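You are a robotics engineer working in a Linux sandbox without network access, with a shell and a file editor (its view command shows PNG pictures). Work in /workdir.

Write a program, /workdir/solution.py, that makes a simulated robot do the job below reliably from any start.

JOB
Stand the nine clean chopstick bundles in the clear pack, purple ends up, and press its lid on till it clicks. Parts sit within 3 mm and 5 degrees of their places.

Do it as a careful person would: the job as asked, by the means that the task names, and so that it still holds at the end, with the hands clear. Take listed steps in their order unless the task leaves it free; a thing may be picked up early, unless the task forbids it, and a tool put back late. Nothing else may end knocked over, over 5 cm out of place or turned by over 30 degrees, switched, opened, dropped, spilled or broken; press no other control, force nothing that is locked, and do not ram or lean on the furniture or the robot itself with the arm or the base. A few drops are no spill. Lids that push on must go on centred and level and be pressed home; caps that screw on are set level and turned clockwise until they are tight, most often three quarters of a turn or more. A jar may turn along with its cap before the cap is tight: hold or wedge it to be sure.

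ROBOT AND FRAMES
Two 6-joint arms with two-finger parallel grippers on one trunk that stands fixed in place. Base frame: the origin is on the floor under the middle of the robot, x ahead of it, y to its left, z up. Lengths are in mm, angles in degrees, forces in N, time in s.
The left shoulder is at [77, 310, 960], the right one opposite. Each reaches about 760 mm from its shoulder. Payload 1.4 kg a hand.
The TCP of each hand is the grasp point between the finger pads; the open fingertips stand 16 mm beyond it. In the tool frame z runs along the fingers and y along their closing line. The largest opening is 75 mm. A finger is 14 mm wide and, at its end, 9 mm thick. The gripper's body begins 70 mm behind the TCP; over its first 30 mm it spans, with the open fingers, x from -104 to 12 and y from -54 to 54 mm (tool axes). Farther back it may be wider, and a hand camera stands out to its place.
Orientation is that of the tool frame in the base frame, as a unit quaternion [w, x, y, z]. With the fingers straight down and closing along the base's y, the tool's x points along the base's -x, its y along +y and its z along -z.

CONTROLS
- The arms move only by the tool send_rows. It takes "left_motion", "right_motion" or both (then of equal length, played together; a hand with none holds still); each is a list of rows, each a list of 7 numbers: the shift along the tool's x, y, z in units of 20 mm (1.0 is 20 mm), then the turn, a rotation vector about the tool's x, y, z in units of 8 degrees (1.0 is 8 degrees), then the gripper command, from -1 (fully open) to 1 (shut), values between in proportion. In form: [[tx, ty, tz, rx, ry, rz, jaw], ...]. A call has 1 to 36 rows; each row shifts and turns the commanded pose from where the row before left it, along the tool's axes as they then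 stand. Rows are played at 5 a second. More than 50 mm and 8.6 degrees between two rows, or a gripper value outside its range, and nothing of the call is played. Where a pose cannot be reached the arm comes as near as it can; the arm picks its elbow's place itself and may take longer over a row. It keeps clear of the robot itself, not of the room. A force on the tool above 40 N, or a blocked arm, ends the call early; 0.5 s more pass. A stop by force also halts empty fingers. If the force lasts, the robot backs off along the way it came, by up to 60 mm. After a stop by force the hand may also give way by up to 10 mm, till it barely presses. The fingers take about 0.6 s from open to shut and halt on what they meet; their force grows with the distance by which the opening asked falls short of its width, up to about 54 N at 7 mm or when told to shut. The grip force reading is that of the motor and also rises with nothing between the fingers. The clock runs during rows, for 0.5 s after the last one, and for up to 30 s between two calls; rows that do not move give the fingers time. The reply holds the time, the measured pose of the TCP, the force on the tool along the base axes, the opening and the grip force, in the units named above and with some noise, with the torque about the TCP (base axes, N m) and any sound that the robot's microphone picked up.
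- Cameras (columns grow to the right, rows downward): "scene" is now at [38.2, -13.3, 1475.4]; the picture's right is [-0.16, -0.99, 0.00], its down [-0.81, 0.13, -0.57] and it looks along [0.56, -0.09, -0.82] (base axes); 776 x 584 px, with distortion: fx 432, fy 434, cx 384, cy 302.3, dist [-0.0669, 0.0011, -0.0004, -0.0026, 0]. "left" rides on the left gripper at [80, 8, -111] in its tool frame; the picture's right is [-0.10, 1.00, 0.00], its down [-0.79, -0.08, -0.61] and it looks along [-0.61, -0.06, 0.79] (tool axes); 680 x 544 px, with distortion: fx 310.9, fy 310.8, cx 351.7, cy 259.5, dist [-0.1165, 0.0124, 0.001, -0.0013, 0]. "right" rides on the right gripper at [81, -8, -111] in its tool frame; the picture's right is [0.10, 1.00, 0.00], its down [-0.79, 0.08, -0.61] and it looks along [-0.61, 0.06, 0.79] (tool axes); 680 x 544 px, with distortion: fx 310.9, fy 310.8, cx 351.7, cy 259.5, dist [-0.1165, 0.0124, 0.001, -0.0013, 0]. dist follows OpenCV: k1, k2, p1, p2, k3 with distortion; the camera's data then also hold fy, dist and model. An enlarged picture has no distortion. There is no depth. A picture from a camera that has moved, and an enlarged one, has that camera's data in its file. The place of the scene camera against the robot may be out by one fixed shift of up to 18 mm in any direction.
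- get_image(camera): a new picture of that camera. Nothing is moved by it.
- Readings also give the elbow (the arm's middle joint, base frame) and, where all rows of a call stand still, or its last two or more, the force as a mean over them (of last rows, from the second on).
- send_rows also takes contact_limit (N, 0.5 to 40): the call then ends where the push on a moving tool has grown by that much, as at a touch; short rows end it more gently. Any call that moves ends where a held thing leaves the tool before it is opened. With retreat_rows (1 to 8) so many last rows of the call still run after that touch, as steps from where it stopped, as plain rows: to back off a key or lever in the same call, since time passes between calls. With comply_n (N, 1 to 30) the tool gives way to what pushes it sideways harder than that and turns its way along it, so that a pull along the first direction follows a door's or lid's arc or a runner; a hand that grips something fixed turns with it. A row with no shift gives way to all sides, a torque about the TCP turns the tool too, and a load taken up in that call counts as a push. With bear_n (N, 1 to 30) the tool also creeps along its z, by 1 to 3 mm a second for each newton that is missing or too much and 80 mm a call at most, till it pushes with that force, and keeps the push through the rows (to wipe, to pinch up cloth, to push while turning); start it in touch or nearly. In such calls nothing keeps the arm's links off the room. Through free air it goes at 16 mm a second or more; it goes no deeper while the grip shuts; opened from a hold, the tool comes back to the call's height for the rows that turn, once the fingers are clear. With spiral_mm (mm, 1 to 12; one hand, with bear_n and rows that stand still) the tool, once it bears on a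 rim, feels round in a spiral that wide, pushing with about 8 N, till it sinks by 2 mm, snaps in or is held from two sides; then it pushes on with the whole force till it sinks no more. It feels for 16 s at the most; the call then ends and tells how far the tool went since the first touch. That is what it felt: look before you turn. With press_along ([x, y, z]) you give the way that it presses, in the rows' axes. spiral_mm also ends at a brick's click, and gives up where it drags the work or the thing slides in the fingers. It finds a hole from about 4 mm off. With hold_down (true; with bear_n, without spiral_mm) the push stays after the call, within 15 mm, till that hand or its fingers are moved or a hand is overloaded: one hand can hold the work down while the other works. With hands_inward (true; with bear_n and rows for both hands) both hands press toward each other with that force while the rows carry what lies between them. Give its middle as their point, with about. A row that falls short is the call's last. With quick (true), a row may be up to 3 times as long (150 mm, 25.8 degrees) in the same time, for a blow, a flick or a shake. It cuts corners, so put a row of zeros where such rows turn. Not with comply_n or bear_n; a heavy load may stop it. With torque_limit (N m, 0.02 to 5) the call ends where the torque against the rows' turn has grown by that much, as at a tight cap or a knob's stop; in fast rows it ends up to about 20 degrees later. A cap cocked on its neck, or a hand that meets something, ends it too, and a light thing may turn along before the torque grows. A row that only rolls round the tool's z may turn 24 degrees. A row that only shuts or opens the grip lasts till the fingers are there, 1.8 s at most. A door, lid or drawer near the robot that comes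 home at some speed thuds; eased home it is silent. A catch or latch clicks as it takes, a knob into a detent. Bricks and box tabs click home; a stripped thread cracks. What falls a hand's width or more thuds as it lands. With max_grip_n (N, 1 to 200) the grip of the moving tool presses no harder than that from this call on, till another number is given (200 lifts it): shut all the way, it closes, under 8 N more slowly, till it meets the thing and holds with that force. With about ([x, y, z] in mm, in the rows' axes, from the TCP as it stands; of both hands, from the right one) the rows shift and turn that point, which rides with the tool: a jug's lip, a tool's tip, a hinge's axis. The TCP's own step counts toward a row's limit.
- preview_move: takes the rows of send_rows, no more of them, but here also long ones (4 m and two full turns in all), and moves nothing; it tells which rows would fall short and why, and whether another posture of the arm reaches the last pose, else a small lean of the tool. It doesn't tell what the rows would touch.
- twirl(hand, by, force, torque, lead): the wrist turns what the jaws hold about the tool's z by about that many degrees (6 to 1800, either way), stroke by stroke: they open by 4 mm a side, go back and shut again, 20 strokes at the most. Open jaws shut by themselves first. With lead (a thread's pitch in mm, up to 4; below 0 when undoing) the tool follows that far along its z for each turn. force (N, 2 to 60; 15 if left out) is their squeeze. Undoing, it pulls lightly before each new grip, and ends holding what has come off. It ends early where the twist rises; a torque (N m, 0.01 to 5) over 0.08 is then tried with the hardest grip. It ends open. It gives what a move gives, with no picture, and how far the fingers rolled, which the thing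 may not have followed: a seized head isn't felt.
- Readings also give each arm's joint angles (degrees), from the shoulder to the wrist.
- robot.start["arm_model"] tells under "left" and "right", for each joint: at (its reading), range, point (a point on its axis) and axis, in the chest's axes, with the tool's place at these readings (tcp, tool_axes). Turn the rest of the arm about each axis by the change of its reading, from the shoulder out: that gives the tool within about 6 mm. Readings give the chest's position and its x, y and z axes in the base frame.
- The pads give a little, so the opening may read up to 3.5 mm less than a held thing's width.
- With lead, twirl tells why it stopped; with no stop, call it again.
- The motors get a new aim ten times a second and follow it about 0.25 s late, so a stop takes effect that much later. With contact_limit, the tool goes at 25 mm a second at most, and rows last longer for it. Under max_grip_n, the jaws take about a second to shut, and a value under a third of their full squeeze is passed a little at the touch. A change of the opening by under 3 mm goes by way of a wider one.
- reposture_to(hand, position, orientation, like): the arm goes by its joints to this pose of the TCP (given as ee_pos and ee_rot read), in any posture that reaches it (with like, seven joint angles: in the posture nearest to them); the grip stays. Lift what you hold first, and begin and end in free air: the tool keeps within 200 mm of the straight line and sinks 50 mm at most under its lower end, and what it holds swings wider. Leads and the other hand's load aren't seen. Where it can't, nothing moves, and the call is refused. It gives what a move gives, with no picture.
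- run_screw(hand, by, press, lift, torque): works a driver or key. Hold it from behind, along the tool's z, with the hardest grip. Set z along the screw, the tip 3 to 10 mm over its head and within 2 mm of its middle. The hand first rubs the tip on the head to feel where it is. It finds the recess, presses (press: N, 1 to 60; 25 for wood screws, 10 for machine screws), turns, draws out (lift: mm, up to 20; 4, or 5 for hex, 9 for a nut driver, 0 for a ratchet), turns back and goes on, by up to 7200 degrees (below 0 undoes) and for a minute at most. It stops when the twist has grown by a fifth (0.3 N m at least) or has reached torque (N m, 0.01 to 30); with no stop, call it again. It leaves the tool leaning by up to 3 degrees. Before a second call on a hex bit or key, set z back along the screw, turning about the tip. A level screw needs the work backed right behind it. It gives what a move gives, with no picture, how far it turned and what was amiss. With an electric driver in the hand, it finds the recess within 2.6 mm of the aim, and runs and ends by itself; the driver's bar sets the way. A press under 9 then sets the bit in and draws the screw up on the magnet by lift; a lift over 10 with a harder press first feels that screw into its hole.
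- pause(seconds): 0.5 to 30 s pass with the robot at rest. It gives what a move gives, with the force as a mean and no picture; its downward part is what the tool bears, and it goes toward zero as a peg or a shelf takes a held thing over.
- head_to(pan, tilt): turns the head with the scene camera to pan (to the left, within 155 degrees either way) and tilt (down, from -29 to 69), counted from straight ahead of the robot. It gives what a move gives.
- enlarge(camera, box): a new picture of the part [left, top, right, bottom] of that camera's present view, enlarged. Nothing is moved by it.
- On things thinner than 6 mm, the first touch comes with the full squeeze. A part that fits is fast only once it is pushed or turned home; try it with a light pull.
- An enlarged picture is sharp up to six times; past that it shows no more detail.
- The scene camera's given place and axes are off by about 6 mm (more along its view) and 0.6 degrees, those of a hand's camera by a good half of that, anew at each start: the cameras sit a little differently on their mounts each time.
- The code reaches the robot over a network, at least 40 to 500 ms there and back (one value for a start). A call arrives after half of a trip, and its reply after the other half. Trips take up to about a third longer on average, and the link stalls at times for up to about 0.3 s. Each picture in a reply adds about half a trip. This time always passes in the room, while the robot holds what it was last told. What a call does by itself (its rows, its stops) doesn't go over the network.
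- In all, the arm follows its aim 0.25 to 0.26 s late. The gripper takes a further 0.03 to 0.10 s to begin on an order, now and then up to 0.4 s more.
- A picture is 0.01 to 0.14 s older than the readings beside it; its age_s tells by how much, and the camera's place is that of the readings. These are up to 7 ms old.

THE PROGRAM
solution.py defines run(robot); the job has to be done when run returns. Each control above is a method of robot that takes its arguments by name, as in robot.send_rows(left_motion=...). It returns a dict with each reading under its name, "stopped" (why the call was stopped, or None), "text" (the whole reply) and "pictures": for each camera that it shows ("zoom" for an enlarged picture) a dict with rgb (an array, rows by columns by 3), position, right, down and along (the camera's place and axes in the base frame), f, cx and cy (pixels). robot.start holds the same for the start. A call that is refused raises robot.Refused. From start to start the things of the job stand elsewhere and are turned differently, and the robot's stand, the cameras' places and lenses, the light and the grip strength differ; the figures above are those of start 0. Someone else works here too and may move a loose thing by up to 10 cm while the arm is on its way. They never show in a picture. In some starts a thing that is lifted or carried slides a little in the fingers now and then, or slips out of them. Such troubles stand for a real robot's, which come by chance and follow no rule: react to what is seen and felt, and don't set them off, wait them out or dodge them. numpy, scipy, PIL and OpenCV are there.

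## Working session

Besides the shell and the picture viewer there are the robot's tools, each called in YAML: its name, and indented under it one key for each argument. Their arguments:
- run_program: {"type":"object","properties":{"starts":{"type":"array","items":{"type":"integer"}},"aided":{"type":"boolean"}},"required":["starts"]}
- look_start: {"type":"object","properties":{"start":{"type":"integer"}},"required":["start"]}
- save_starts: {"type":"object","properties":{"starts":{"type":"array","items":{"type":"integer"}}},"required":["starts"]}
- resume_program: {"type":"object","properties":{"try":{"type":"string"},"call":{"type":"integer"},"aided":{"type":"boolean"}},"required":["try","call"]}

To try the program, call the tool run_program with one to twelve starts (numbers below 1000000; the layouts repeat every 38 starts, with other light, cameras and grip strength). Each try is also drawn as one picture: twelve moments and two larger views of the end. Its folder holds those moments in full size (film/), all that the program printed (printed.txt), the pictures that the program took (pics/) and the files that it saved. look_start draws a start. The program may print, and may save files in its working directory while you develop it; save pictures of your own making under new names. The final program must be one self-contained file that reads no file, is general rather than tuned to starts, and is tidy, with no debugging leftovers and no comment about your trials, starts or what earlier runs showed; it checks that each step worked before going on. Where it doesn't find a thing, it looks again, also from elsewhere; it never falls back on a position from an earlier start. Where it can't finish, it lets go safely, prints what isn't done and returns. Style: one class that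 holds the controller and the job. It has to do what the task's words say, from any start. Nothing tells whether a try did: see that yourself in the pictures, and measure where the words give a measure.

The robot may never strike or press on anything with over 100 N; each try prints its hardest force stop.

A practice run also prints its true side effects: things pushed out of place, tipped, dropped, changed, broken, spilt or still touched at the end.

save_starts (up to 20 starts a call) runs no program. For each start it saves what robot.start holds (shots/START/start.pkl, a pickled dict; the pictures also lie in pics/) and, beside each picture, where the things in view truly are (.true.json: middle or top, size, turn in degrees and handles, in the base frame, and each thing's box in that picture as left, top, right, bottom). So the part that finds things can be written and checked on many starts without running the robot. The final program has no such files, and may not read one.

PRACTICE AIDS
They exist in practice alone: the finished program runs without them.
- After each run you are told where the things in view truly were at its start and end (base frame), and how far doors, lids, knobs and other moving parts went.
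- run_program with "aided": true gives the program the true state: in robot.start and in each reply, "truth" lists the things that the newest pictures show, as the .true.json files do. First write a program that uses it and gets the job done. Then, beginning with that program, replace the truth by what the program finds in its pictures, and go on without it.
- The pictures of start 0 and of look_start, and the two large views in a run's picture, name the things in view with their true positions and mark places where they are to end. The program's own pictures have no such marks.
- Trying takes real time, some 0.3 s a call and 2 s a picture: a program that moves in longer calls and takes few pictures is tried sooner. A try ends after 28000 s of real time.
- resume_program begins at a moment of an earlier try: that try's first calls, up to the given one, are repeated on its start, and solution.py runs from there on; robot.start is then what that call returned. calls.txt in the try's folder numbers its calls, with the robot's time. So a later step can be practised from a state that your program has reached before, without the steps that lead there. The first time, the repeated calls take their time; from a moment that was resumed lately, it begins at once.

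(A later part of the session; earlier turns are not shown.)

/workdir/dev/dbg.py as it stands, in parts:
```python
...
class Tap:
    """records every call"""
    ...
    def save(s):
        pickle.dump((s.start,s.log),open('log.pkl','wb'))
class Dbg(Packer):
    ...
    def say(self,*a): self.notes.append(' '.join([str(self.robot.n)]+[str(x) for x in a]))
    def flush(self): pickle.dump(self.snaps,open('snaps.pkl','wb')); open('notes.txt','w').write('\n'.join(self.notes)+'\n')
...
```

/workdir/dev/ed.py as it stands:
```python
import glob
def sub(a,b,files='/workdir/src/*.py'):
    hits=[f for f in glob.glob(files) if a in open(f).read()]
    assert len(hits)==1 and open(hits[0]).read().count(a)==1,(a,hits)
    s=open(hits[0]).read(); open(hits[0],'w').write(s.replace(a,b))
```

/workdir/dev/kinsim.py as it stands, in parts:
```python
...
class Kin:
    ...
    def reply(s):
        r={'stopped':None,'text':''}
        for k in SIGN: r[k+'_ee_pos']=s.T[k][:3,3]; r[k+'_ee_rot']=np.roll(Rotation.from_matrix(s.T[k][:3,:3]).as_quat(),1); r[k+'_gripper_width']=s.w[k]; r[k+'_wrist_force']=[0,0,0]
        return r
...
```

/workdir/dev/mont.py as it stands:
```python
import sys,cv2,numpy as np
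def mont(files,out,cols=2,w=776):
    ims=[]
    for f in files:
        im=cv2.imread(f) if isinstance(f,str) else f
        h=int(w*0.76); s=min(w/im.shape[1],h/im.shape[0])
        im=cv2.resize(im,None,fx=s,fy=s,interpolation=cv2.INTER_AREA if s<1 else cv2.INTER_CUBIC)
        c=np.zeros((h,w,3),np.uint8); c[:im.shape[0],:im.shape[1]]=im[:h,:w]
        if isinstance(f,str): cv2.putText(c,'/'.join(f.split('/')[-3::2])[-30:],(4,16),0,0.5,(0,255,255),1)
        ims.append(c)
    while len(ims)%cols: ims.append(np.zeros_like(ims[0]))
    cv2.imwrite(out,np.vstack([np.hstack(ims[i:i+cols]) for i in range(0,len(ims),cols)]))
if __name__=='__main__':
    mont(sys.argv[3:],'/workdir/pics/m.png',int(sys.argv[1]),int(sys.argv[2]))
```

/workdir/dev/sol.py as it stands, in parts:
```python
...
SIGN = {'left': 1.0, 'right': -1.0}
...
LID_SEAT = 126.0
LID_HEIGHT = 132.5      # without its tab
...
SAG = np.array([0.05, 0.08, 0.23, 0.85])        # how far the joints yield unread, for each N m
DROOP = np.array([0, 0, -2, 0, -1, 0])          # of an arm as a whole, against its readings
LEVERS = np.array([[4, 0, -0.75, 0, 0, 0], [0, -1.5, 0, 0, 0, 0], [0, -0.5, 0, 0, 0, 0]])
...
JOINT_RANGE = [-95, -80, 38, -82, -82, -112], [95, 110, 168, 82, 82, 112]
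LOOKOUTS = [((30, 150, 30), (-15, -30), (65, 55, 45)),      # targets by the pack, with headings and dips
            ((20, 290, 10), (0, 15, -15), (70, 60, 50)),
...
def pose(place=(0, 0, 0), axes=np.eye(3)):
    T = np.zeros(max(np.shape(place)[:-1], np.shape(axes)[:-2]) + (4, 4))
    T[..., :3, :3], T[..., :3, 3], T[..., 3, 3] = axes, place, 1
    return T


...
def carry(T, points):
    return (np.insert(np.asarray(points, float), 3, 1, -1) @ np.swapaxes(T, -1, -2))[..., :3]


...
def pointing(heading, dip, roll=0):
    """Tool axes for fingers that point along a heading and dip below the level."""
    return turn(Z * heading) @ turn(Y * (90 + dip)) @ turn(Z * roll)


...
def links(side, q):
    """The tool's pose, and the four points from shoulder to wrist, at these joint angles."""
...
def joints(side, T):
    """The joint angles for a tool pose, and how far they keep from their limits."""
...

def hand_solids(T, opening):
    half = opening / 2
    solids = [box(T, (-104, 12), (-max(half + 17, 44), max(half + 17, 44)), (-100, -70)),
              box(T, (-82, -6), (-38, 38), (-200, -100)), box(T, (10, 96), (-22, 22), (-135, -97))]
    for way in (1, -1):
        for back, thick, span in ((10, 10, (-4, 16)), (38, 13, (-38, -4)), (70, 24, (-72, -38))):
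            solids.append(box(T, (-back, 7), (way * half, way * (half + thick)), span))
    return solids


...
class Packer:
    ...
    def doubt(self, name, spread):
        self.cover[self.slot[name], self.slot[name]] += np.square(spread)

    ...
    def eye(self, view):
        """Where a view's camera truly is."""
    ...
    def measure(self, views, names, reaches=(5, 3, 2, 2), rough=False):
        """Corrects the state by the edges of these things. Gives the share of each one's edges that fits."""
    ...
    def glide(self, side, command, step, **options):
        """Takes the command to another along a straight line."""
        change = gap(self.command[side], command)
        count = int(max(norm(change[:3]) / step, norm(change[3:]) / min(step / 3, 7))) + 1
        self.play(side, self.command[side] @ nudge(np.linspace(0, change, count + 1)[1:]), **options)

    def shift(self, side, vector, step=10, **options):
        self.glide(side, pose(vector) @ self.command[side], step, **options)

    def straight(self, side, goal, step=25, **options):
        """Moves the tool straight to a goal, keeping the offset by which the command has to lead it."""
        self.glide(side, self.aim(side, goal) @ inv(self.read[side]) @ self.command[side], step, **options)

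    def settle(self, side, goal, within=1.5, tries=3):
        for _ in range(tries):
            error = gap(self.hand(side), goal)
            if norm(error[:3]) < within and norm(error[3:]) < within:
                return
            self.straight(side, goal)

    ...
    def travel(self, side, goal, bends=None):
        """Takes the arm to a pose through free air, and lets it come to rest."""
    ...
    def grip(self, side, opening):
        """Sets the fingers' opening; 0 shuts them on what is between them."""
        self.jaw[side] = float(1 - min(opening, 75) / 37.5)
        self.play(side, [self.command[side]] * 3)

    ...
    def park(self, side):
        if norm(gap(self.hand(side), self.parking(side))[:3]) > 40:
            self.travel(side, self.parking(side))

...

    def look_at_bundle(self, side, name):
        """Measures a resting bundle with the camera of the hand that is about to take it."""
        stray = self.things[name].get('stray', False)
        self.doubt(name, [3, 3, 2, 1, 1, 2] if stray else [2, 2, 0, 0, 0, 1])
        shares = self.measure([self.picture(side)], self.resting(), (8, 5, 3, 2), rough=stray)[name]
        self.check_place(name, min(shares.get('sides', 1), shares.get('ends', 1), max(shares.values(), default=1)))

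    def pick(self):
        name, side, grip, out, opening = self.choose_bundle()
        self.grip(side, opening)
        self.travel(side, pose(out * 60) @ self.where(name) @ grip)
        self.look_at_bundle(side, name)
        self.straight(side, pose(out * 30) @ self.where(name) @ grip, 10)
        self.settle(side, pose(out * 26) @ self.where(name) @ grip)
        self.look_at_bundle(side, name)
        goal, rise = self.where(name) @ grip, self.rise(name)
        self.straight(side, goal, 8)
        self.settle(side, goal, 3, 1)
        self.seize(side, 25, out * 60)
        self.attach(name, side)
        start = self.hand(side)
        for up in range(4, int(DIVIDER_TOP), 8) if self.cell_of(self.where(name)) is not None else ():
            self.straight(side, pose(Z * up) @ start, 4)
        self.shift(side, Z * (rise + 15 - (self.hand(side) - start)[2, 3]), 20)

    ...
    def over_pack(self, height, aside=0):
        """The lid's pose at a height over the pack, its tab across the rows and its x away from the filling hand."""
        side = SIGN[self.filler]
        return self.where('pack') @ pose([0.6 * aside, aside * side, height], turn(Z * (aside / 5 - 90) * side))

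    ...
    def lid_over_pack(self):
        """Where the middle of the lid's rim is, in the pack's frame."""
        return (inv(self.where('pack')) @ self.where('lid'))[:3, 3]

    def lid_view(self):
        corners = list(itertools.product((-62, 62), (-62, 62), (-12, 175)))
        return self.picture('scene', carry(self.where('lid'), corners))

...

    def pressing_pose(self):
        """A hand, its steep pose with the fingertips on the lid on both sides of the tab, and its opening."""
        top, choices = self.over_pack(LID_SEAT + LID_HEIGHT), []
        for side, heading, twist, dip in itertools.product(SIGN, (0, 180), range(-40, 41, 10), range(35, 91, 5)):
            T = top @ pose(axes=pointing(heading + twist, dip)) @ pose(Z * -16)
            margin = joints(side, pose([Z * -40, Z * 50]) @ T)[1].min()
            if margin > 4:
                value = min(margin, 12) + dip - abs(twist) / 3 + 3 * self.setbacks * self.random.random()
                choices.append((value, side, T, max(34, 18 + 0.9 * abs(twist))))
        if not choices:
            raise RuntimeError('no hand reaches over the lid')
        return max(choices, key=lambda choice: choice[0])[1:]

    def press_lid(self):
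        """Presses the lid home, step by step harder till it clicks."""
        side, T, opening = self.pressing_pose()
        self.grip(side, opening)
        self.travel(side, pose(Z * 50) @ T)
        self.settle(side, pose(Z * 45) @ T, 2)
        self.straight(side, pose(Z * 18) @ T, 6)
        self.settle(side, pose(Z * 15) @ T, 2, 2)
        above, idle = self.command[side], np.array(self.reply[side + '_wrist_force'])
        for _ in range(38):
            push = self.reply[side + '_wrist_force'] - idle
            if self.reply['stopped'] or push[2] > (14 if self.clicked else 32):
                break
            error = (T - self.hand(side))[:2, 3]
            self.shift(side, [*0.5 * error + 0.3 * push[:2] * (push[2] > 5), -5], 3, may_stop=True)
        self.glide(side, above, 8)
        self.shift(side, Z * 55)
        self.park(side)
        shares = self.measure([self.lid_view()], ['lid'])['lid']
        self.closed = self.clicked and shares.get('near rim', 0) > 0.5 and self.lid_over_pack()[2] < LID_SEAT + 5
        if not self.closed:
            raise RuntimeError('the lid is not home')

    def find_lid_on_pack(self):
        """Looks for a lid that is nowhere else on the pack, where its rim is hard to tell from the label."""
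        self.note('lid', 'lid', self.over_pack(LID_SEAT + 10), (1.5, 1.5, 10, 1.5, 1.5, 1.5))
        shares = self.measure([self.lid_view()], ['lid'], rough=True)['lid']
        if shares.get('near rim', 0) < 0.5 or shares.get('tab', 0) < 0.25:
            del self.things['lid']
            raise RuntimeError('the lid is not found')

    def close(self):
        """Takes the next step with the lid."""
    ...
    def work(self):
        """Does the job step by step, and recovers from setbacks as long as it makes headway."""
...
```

```bash
cd /workdir/runs/039_start254; grep -n "^78[0-9] \|^84[0-9] \|^90[0-9] \|^93[0-9] \|^95[0-9] \|^81[0-9] \|^87[0-9] " notes.txt | cut -c1-200; cd ..; for d in 036*; do echo $d $(grep "measure" $d/notes.txt | tail -1 | cut -c1-150); done; for d in 039_start25[279]; do echo $d $(grep "measure" $d/notes.txt | tail -1 | cut -c1-150); done
```

```text
182:788 measure ['scene'] lid ne9 ta9 moved [-0.3  0.1 -1.1  0.  -0.2 -0.5]
183:788 >>> Setback: the lid is not home.
190:810 measure ['right'] ck:|id:6
191:812 measure ['right'] ck:|id:77
192:813     bundle 9 spoilt [  47.9 -171.    12.2] z [-100.    1.    0.]
193:813 surveyed 0 + 9
194:814 measure ['scene'] lid ne9 ta9 moved [-0.6  0.2 -9.1  0.  -0.2 -0.5]
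195:847 measure ['scene'] lid ne9 ta9 moved [ 0.1  0.1 -0.2 -0.  -0.   0. ]
196:847 >>> Setback: the lid is not home.
204:871 measure ['right'] ck:|id:75
205:872     bundle 9 spoilt [  48.  -171.    12.2] z [-100.    1.    0.]
206:872 surveyed 0 + 9
207:873 measure ['scene'] lid ne9 ta9 moved [-0.4  0.2 -9.   0.  -0.2 -0.4]
208:906 measure ['scene'] lid ne2 ta6 moved [ 0.   0.2 -0.5 -0.1  0.1  0.1]
209:906 >>> Setback: the lid is not home.
217:930 measure ['right'] ck:|id:76
218:931     bundle 9 spoilt [  48.  -171.    12.2] z [-100.    1.    0.]
219:931 surveyed 0 + 9
220:932 measure ['scene'] lid ne9 ta9 moved [ -0.3  -0.  -10.7  -0.1  -0.1  -0.5]
221:956 measure ['scene'] lid ne9 ta9 moved [-0.  -0.1  0.4  0.  -0.1 -0.1]
222:956 >>> Done: nine bundles stand in the pack and the lid has clicked home.
036_start228 535 measure ['scene'] lid co9 ne9 ta9 moved [-0.1 -0.1 -1.1 0. -0.2 -0.4]
036_start230 539 measure ['scene'] lid co9 ne9 ta9 moved [-0.2 0.1 -0.9 -0.1 -0. 0.5]
036_start231 574 measure ['scene'] lid co0 ne5 ta9 moved [-0.1 -0.1 -0.3 0. 0.1 -0.2]
036_start232 482 measure ['scene'] lid co9 ne9 ta9 moved [-0.2 0.1 -1.1 0. -0.1 0.3]
036_start235 691 measure ['scene'] lid ne9 ta9 moved [-0.1 0.1 -2.7 -0.2 -0.2 0. ]
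036_start237 563 measure ['scene'] lid ne9 ta9 moved [-0. 0.1 -2.3 -0.2 -0.2 -0.1]
036_start238 675 >>> Setback: a move was stopped in row 1 (right hand): the force on the tool passed its limit at 40 N (the readings are from after the stop); the
036_start242 493 measure ['scene'] lid ne9 ta9 moved [-0.2 -0. -1.6 0.1 -0.2 -0.4]
036_start243 536 measure ['scene'] lid ne9 ta9 moved [-0.2 0.1 -0.6 -0.1 -0.2 -0.2]
036_start244 521 measure ['scene'] lid co9 ne9 ta9 moved [-0.2 -0.1 -0.7 0.1 -0.1 -0.5]
036_start247 486 measure ['scene'] lid co9 ne9 ta9 moved [-0.2 -0.1 -0.7 0.1 -0.1 -0.4]
036_start249 563 measure ['scene'] lid ne9 ta9 moved [-0.2 0.1 -0.7 0.2 -0.1 -0.3]
039_start252 766 measure ['scene'] lid ne9 ta9 moved [-0.3 0. -1.6 0.1 -0.2 -0.5]
039_start257 906 measure ['scene'] lid ne9 ta9 moved [-0.1 -0.2 -2.8 0. -0.2 -0.3]
039_start259 857 measure ['scene'] lid co9 ne9 ta9 moved [-0.2 -0.2 -1.4 0.1 -0.1 -0.4]
```

```bash
cd /workdir/runs; for s in 251 252 254 255 257 258 259 261; do echo == $s; grep -B3 "not where it was" 039_start$s/notes.txt | cut -c1-170; done
```

```text
== 251
29 surveyed 9 + 0
32 measure ['right'] ck:|0:|1:99|2:|3:999|4:79|5:|6:|7:|8:|id:996
37 measure ['right'] ck:|0:|1:99|2:|3:929|4:|5:|6:|7:|8:|id:992
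37 >>> Setback: the bundle is not where it was.
== 252
110 slide bundle 3 grip 106 at0 0.21 far 100 0.00
132 measure ['left'] ck:|0:99|2:99|4:|5:99|6:8|8:|9:|id:995
135 measure ['left'] ck:|0:08|2:|4:|5:99|6:|8:|9:|id:895
135 >>> Setback: the bundle is not where it was.
--
289     bundle 7 spoilt [  50.7 -170.    12.5] z [-100.   -1.   -0.]
289 surveyed 6 + 3
292 measure ['left'] ck:4|2:|4:|6:|8:|9:|id:9|0:320
292 >>> Setback: the bundle is not where it was.
--
319     bundle 7 spoilt [  50.8 -170.    12.5] z [-100.   -1.   -0.]
319 surveyed 6 + 3
322 measure ['left'] ck:9|2:|4:|6:|8:|9:|id:|0:471
322 >>> Setback: the bundle is not where it was.
== 254
386 measure ['left', 'scene'] bundle 8 ba8 bo9 cu7 fo9 moved [ 2.4 -0.4 -2.3 -1.7 -1.2  0.1]
386 slide bundle 8 grip 108 at0 0.20 far 100 -0.01
408 measure ['left'] ck:|1:80|7:|id:|4:3|5:861
408 >>> Setback: the bundle is not where it was.
--
435     bundle 9 spoilt [  47.9 -171.    12.2] z [-100.    1.    0.]
435 surveyed 4 + 5
438 measure ['left'] ck:|1:90|7:|id:|5:752|0:3
438 >>> Setback: the bundle is not where it was.
== 255
== 257
230 measure ['left', 'scene'] bundle 4 ba7 bo8 cu9 fo9 moved [-0.2  3.8  1.5  0.2  0.1 -0. ]
230 slide bundle 4 grip 99 at0 0.19 far -20 0.15
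251 measure ['right'] ck:|0:|3:|5:|8:000|9:999|id:896
251 >>> Setback: the bundle is not where it was.
--
499     bundle 7 spoilt [  48.9 -170.5   12.4] z [-100.    0.    0.]
499 surveyed 3 + 6
502 measure ['left'] ck:2|0:|5:|id:|1:220
502 >>> Setback: the bundle is not where it was.
--
529     bundle 7 spoilt [  48.8 -170.5   12.4] z [-100.    0.    0.]
529 surveyed 3 + 6
532 measure ['left'] ck:4|0:|5:|id:|1:001
532 >>> Setback: the bundle is not where it was.
== 258
29     bundle 9 spoilt [  48.1 -170.8   12.4] z [-100.    1.    0.]
29 surveyed 9 + 0
32 measure ['right'] ck:8|0:699|1:999|2:000|3:|4:99|5:|6:9|7:|8:|id:
32 >>> Setback: the bundle is not where it was.
--
136     bundle 9 spoilt [  48.  -170.9   12.3] z [-100.    1.    0.]
136 surveyed 9 + 0
139 measure ['left'] ck:2|0:|1:|3:|4:|5:|6:|7:|8:|id:|2:001
139 >>> Setback: the bundle is not where it was.
== 259
244 slide bundle 0 grip 106 at0 0.23 far 100 0.00
264 measure ['left'] ck:|3:99|5:|6:|7:9|8:|id:999|2:9
267 measure ['left'] ck:|3:09|5:|6:|7:9|8:|id:998|2:89
267 >>> Setback: the bundle is not where it was.
== 261
205     bundle 6 spoilt [  49.1 -170.4   12.1] z [-100.    0.   -0.]
205 surveyed 7 + 2
208 measure ['left'] ck:7|0:|2:|5:|7:|8:|9:|id:5|1:661
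208 >>> Setback: the bundle is not where it was.
```

```bash
cd /workdir/dev; python3 mont.py 2 800 ../runs/039_start251/o_037.jpg ../runs/039_start252/o_135.jpg ../runs/039_start259/o_267.jpg ../runs/039_start259/o_264.jpg; ls pics/m.png
```

```text
ls: cannot access 'pics/m.png': No such file or directory
```

View /workdir/dev/pics/m.png

```text
The path /workdir/dev/pics/m.png does not exist. Please provide a valid path.
```

```bash
cd /workdir/dev; cat mont.py; ls -la /workdir/pics | head
```

```text
import sys,cv2,numpy as np
def mont(files,out,cols=2,w=776):
    ims=[]
    for f in files:
        im=cv2.imread(f) if isinstance(f,str) else f
        h=int(w*0.76); s=min(w/im.shape[1],h/im.shape[0])
        im=cv2.resize(im,None,fx=s,fy=s,interpolation=cv2.INTER_AREA if s<1 else cv2.INTER_CUBIC)
        c=np.zeros((h,w,3),np.uint8); c[:im.shape[0],:im.shape[1]]=im[:h,:w]
        if isinstance(f,str): cv2.putText(c,'/'.join(f.split('/')[-3::2])[-30:],(4,16),0,0.5,(0,255,255),1)
        ims.append(c)
    while len(ims)%cols: ims.append(np.zeros_like(ims[0]))
    cv2.imwrite(out,np.vstack([np.hstack(ims[i:i+cols]) for i in range(0,len(ims),cols)]))
if __name__=='__main__':
    mont(sys.argv[3:],'/workdir/pics/m.png',int(sys.argv[1]),int(sys.argv[2]))
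total 7596
drwxr-xr-x 2 agent agent    4096 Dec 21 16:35 .
drwxr-xr-x 9 agent agent    4096 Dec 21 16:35 ..
-rw-r--r-- 1 agent agent 2276903 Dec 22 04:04 m.png
-rw-r--r-- 1 agent agent 4163698 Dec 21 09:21 m2.png
-rw-r--r-- 1 agent agent 1323105 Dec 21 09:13 z.png
```

View /workdir/pics/m.png

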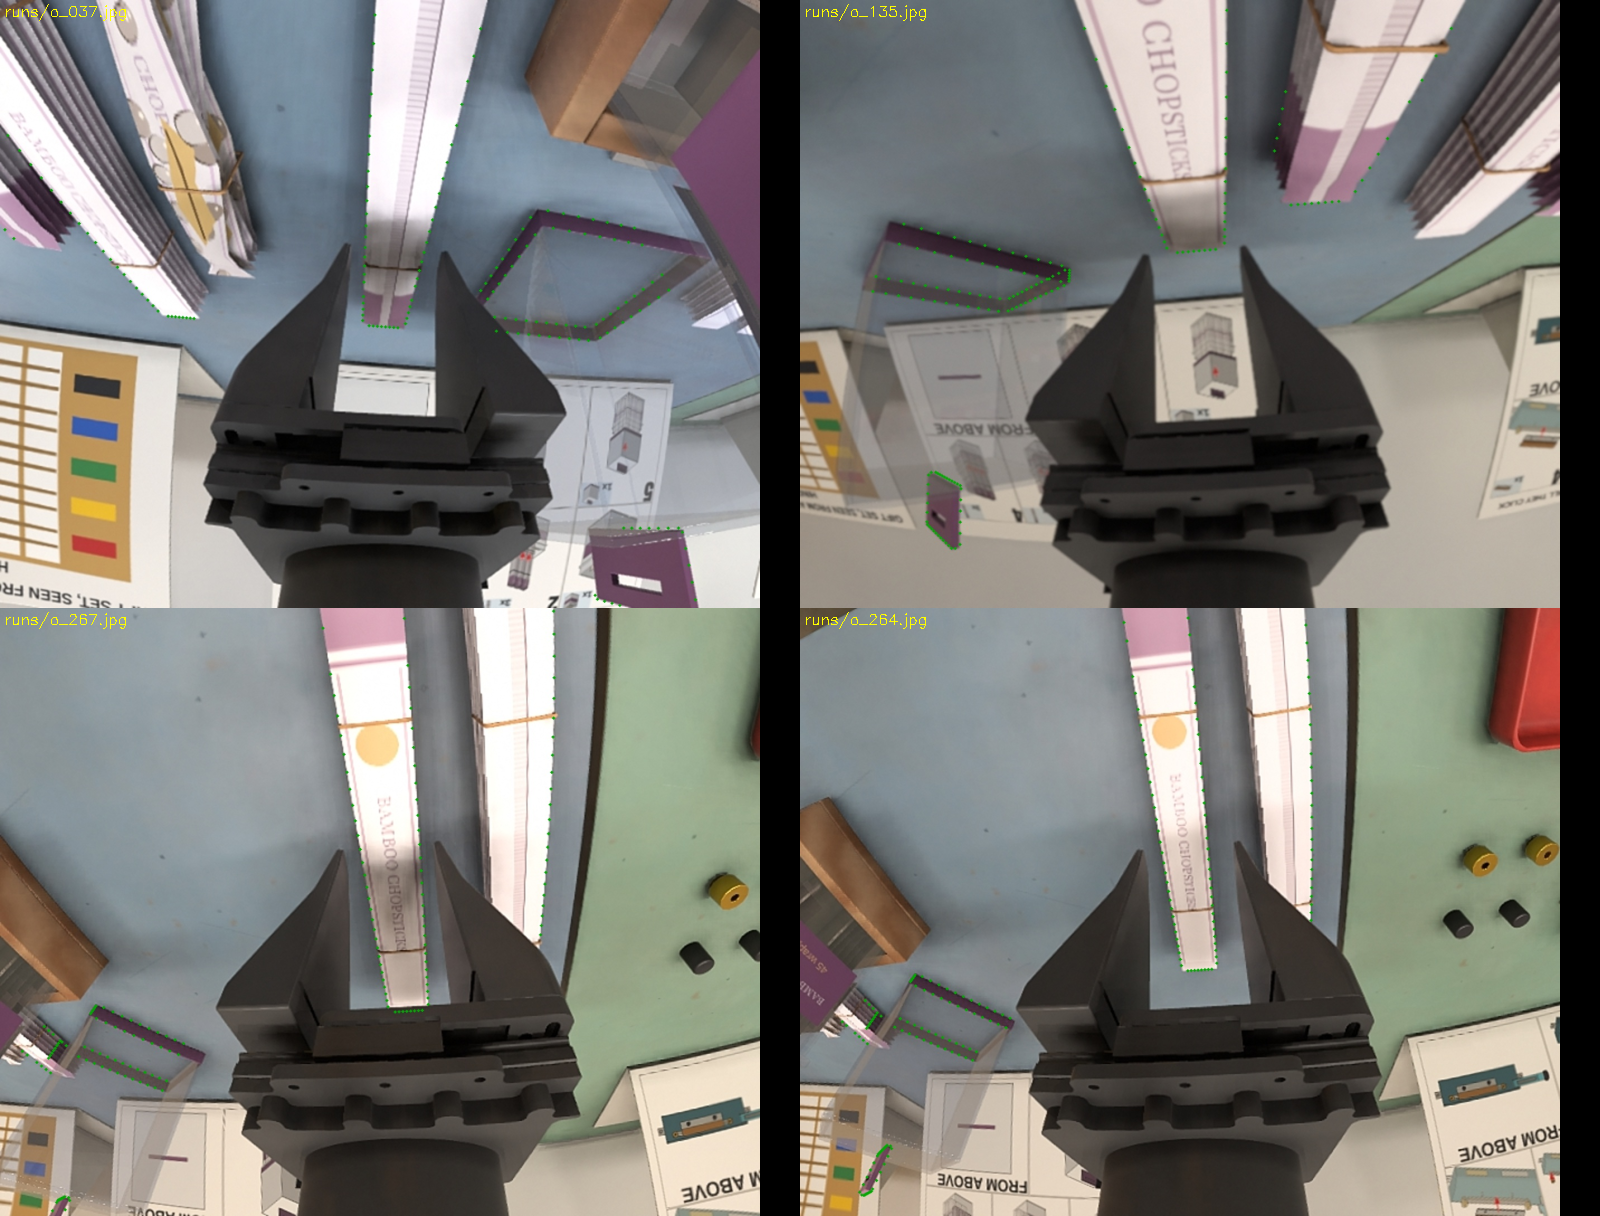

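```bash
cd /workdir/dev; export OMP_NUM_THREADS=1 OPENBLAS_NUM_THREADS=1; cp -r ../src src_039; cat > e1.py <<'E'
from ed import sub
sub('''DROOP = np''','''YIELD = np.array([0.72] * 3 + [5.7] * 3)        # how far they fall behind their command, for each N m
DROOP = np''')
sub('''LOOKOUTS = [''','''FINGERTIP = np.array([7, 0, 16])                # its lower edge, in the tool's frame
LOOKOUTS = [''')
sub('''def hand_solids(T, opening):''','''def pressing(side, T, force):
    """The command with which the soft joints, while the tool keeps its pose, press the fingertips straight down."""
    q = joints(side, T)[0]
    heights = carry(links(side, q + np.eye(7, 6) / 10)[0], FINGERTIP)[:, 2]
    return links(side, q - YIELD * force * (heights[:6] - heights[6]) / np.radians(100))[0]


def hand_solids(T, opening):''')
s=open('../src/h_lid.py').read()
a=s.index('    def pressing_pose'); b=s.index('    def find_lid_on_pack')
s=s[:a]+'''    def pressing_pose(self):
        """A hand, its pose with the fingertips on the lid beside the tab and little load on the wrist, its opening."""
        top, choices = self.over_pack(LID_SEAT + LID_HEIGHT), []
        for side, heading, twist, dip in itertools.product(SIGN, (0, 180), range(-30, 31, 10), range(35, 91, 5)):
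            T = top @ pose(axes=pointing(heading + twist, dip)) @ pose(-FINGERTIP)
            q, margins = joints(side, np.array([T, pressing(side, T, 25), pose(Z * 50) @ T]))
            if margins.min() > 4:
                value = min(*margins, 10) / 3 - np.abs(q[1] - q[0])[3:].max() - abs(twist) / 8
                choices.append((value + self.setbacks * self.random.random(), side, T, max(34, 18 + 0.9 * abs(twist))))
        if not choices:
            raise RuntimeError('no hand reaches over the lid')
        return max(choices, key=lambda choice: choice[0])[1:]

    def press_lid(self):
        """Presses the lid home, step by step harder till it clicks."""
        side, T, opening = self.pressing_pose()
        self.grip(side, opening)
        self.travel(side, pose(Z * 50) @ T)
        self.settle(side, pose(Z * 45) @ T, 2)
        self.straight(side, pose(Z * 18) @ T, 6)
        self.settle(side, pose(Z * 15) @ T, 2, 2)
        above = self.command[side]
        self.straight(side, pose(Z * -6) @ T, 3)
        touching = self.command[side]
        for force in range(4, 31, 2):
            self.glide(side, pressing(side, touching, force), 3, may_stop=True)
            if self.reply['stopped'] or self.clicked and force >= 14:
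                break
        self.glide(side, above, 8)
        self.shift(side, Z * 35)
        self.park(side)
        self.doubt('lid', [0.5, 0.5, 3, 1, 1, 0.5])
        shares = self.measure([self.lid_view()], ['lid'])['lid']
        self.closed = self.clicked and shares.get('near rim', 0) > 0.5 and self.lid_over_pack()[2] < LID_SEAT + 5
        if not self.closed:
            raise RuntimeError('the lid is not home')

'''+s[b:]
open('../src/h_lid.py','w').write(s)
sub('''    def look_at_bundle(self, side, name):
        """Measures a resting bundle with the camera of the hand that is about to take it."""''','''    def look_at_bundle(self, side, name, parts):
        """Measures a resting bundle with the camera of the hand that is about to take it; these parts have to show."""''')
sub('''min(shares.get('sides', 1), shares.get('ends', 1), max(shares.values(), default=1)))''','''min(max(shares.values(), default=1), *(shares.get(part, 1) for part in parts)))''')
sub('''        self.look_at_bundle(side, name)
        self.straight(''','''        self.look_at_bundle(side, name, ('sides', 'ends'))
        self.straight(''')
sub('''        self.look_at_bundle(side, name)
        goal''','''        self.look_at_bundle(side, name, ('sides',))
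        goal''')
E
python3 e1.py; cat exp_q.py; cat > exp_r.py <<'E'

import builtins, traceback, sys
def instrument(P):
    def show(*a):
        builtins.print('[%d]'%P.robot.n,*a); P.say('>>>',*a)
        e=sys.exc_info()[1]
        if e is not None and not isinstance(e,RuntimeError): builtins.print(traceback.format_exc())
    globals()['print']=show
class LidOnly(Dbg):
    def fill(self): self.close()
def run(robot):
    t=Tap(robot); P=LidOnly(t); instrument(P)
    try: P.work()
    finally: P.flush(); t.save()
E
./mk.sh exp_r; awk 'length>120' sol.py
```

```text
import builtins, traceback, sys
class Inj(Dbg):
    rng=None; wrong=None; done=()
    def attach(self,name,side):
        first=not self.things[name]['hand']
        super().attach(name,side)
        if name!='lid' and first and self.rng.random()<0.3 and not self.cell_of(self.where(name)) is not None:
            g=inv(self.held(name))[2,3]
            s=self.rng.choice([s for s in (-70,-55,-40,-28,28,40,55,70) if abs(g-s)<112])
            self.things[name]['pose']=self.things[name]['pose']@pose(Z*s); self.say('INJECT',name,s)
    def find_in_hand(self,name,views):
        r=super().find_in_hand(name,views)
        if name!='lid' and sys._getframe(1).f_code.co_name=='hand_over' and self.things[name]['hand']!=self.filler and inv(self.held(name))[2,3]<-15 and self.rng.random()<0.15:
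            s=-self.rng.choice([25,35,50]); self.things[name]['pose']=self.things[name]['pose']@pose(Z*s); self.say('INJECT late',name,s)
        return r
    def next_cell(self):
        c=super().next_cell()
        return c if self.wrong is None or sys._getframe(1).f_code.co_name!='stand' else c+self.wrong
    def stand(self,name):
        k=len(self.named('standing')); self.wrong=None
        if k==self.at and not self.done:
            self.wrong=np.array([-PITCH*self.rng.integers(0,2)*(k<6),PITCH*SIGN[self.filler]*self.rng.integers(1,3)]); self.say('INJECT wrong cell',k,self.wrong)
        try: super().stand(name)
        except RuntimeError as e:
            if self.wrong is not None and 'does not stand' in str(e): self.done=True
            raise
def instrument(P):
    def show(*a):
        builtins.print('[%d]'%P.robot.n,*a); P.say('>>>',*a)
        e=sys.exc_info()[1]
        if e is not None and not isinstance(e,RuntimeError): builtins.print(traceback.format_exc())
    globals()['print']=show
def run(robot):
    t=Tap(robot); P=Inj(t); instrument(P); P.rng=np.random.default_rng(int(abs(robot.start['left_ee_pos'][0])*10)); P.at=P.rng.choice([0,3,3,6])
    try: P.work()
    finally: P.flush(); t.save()
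```

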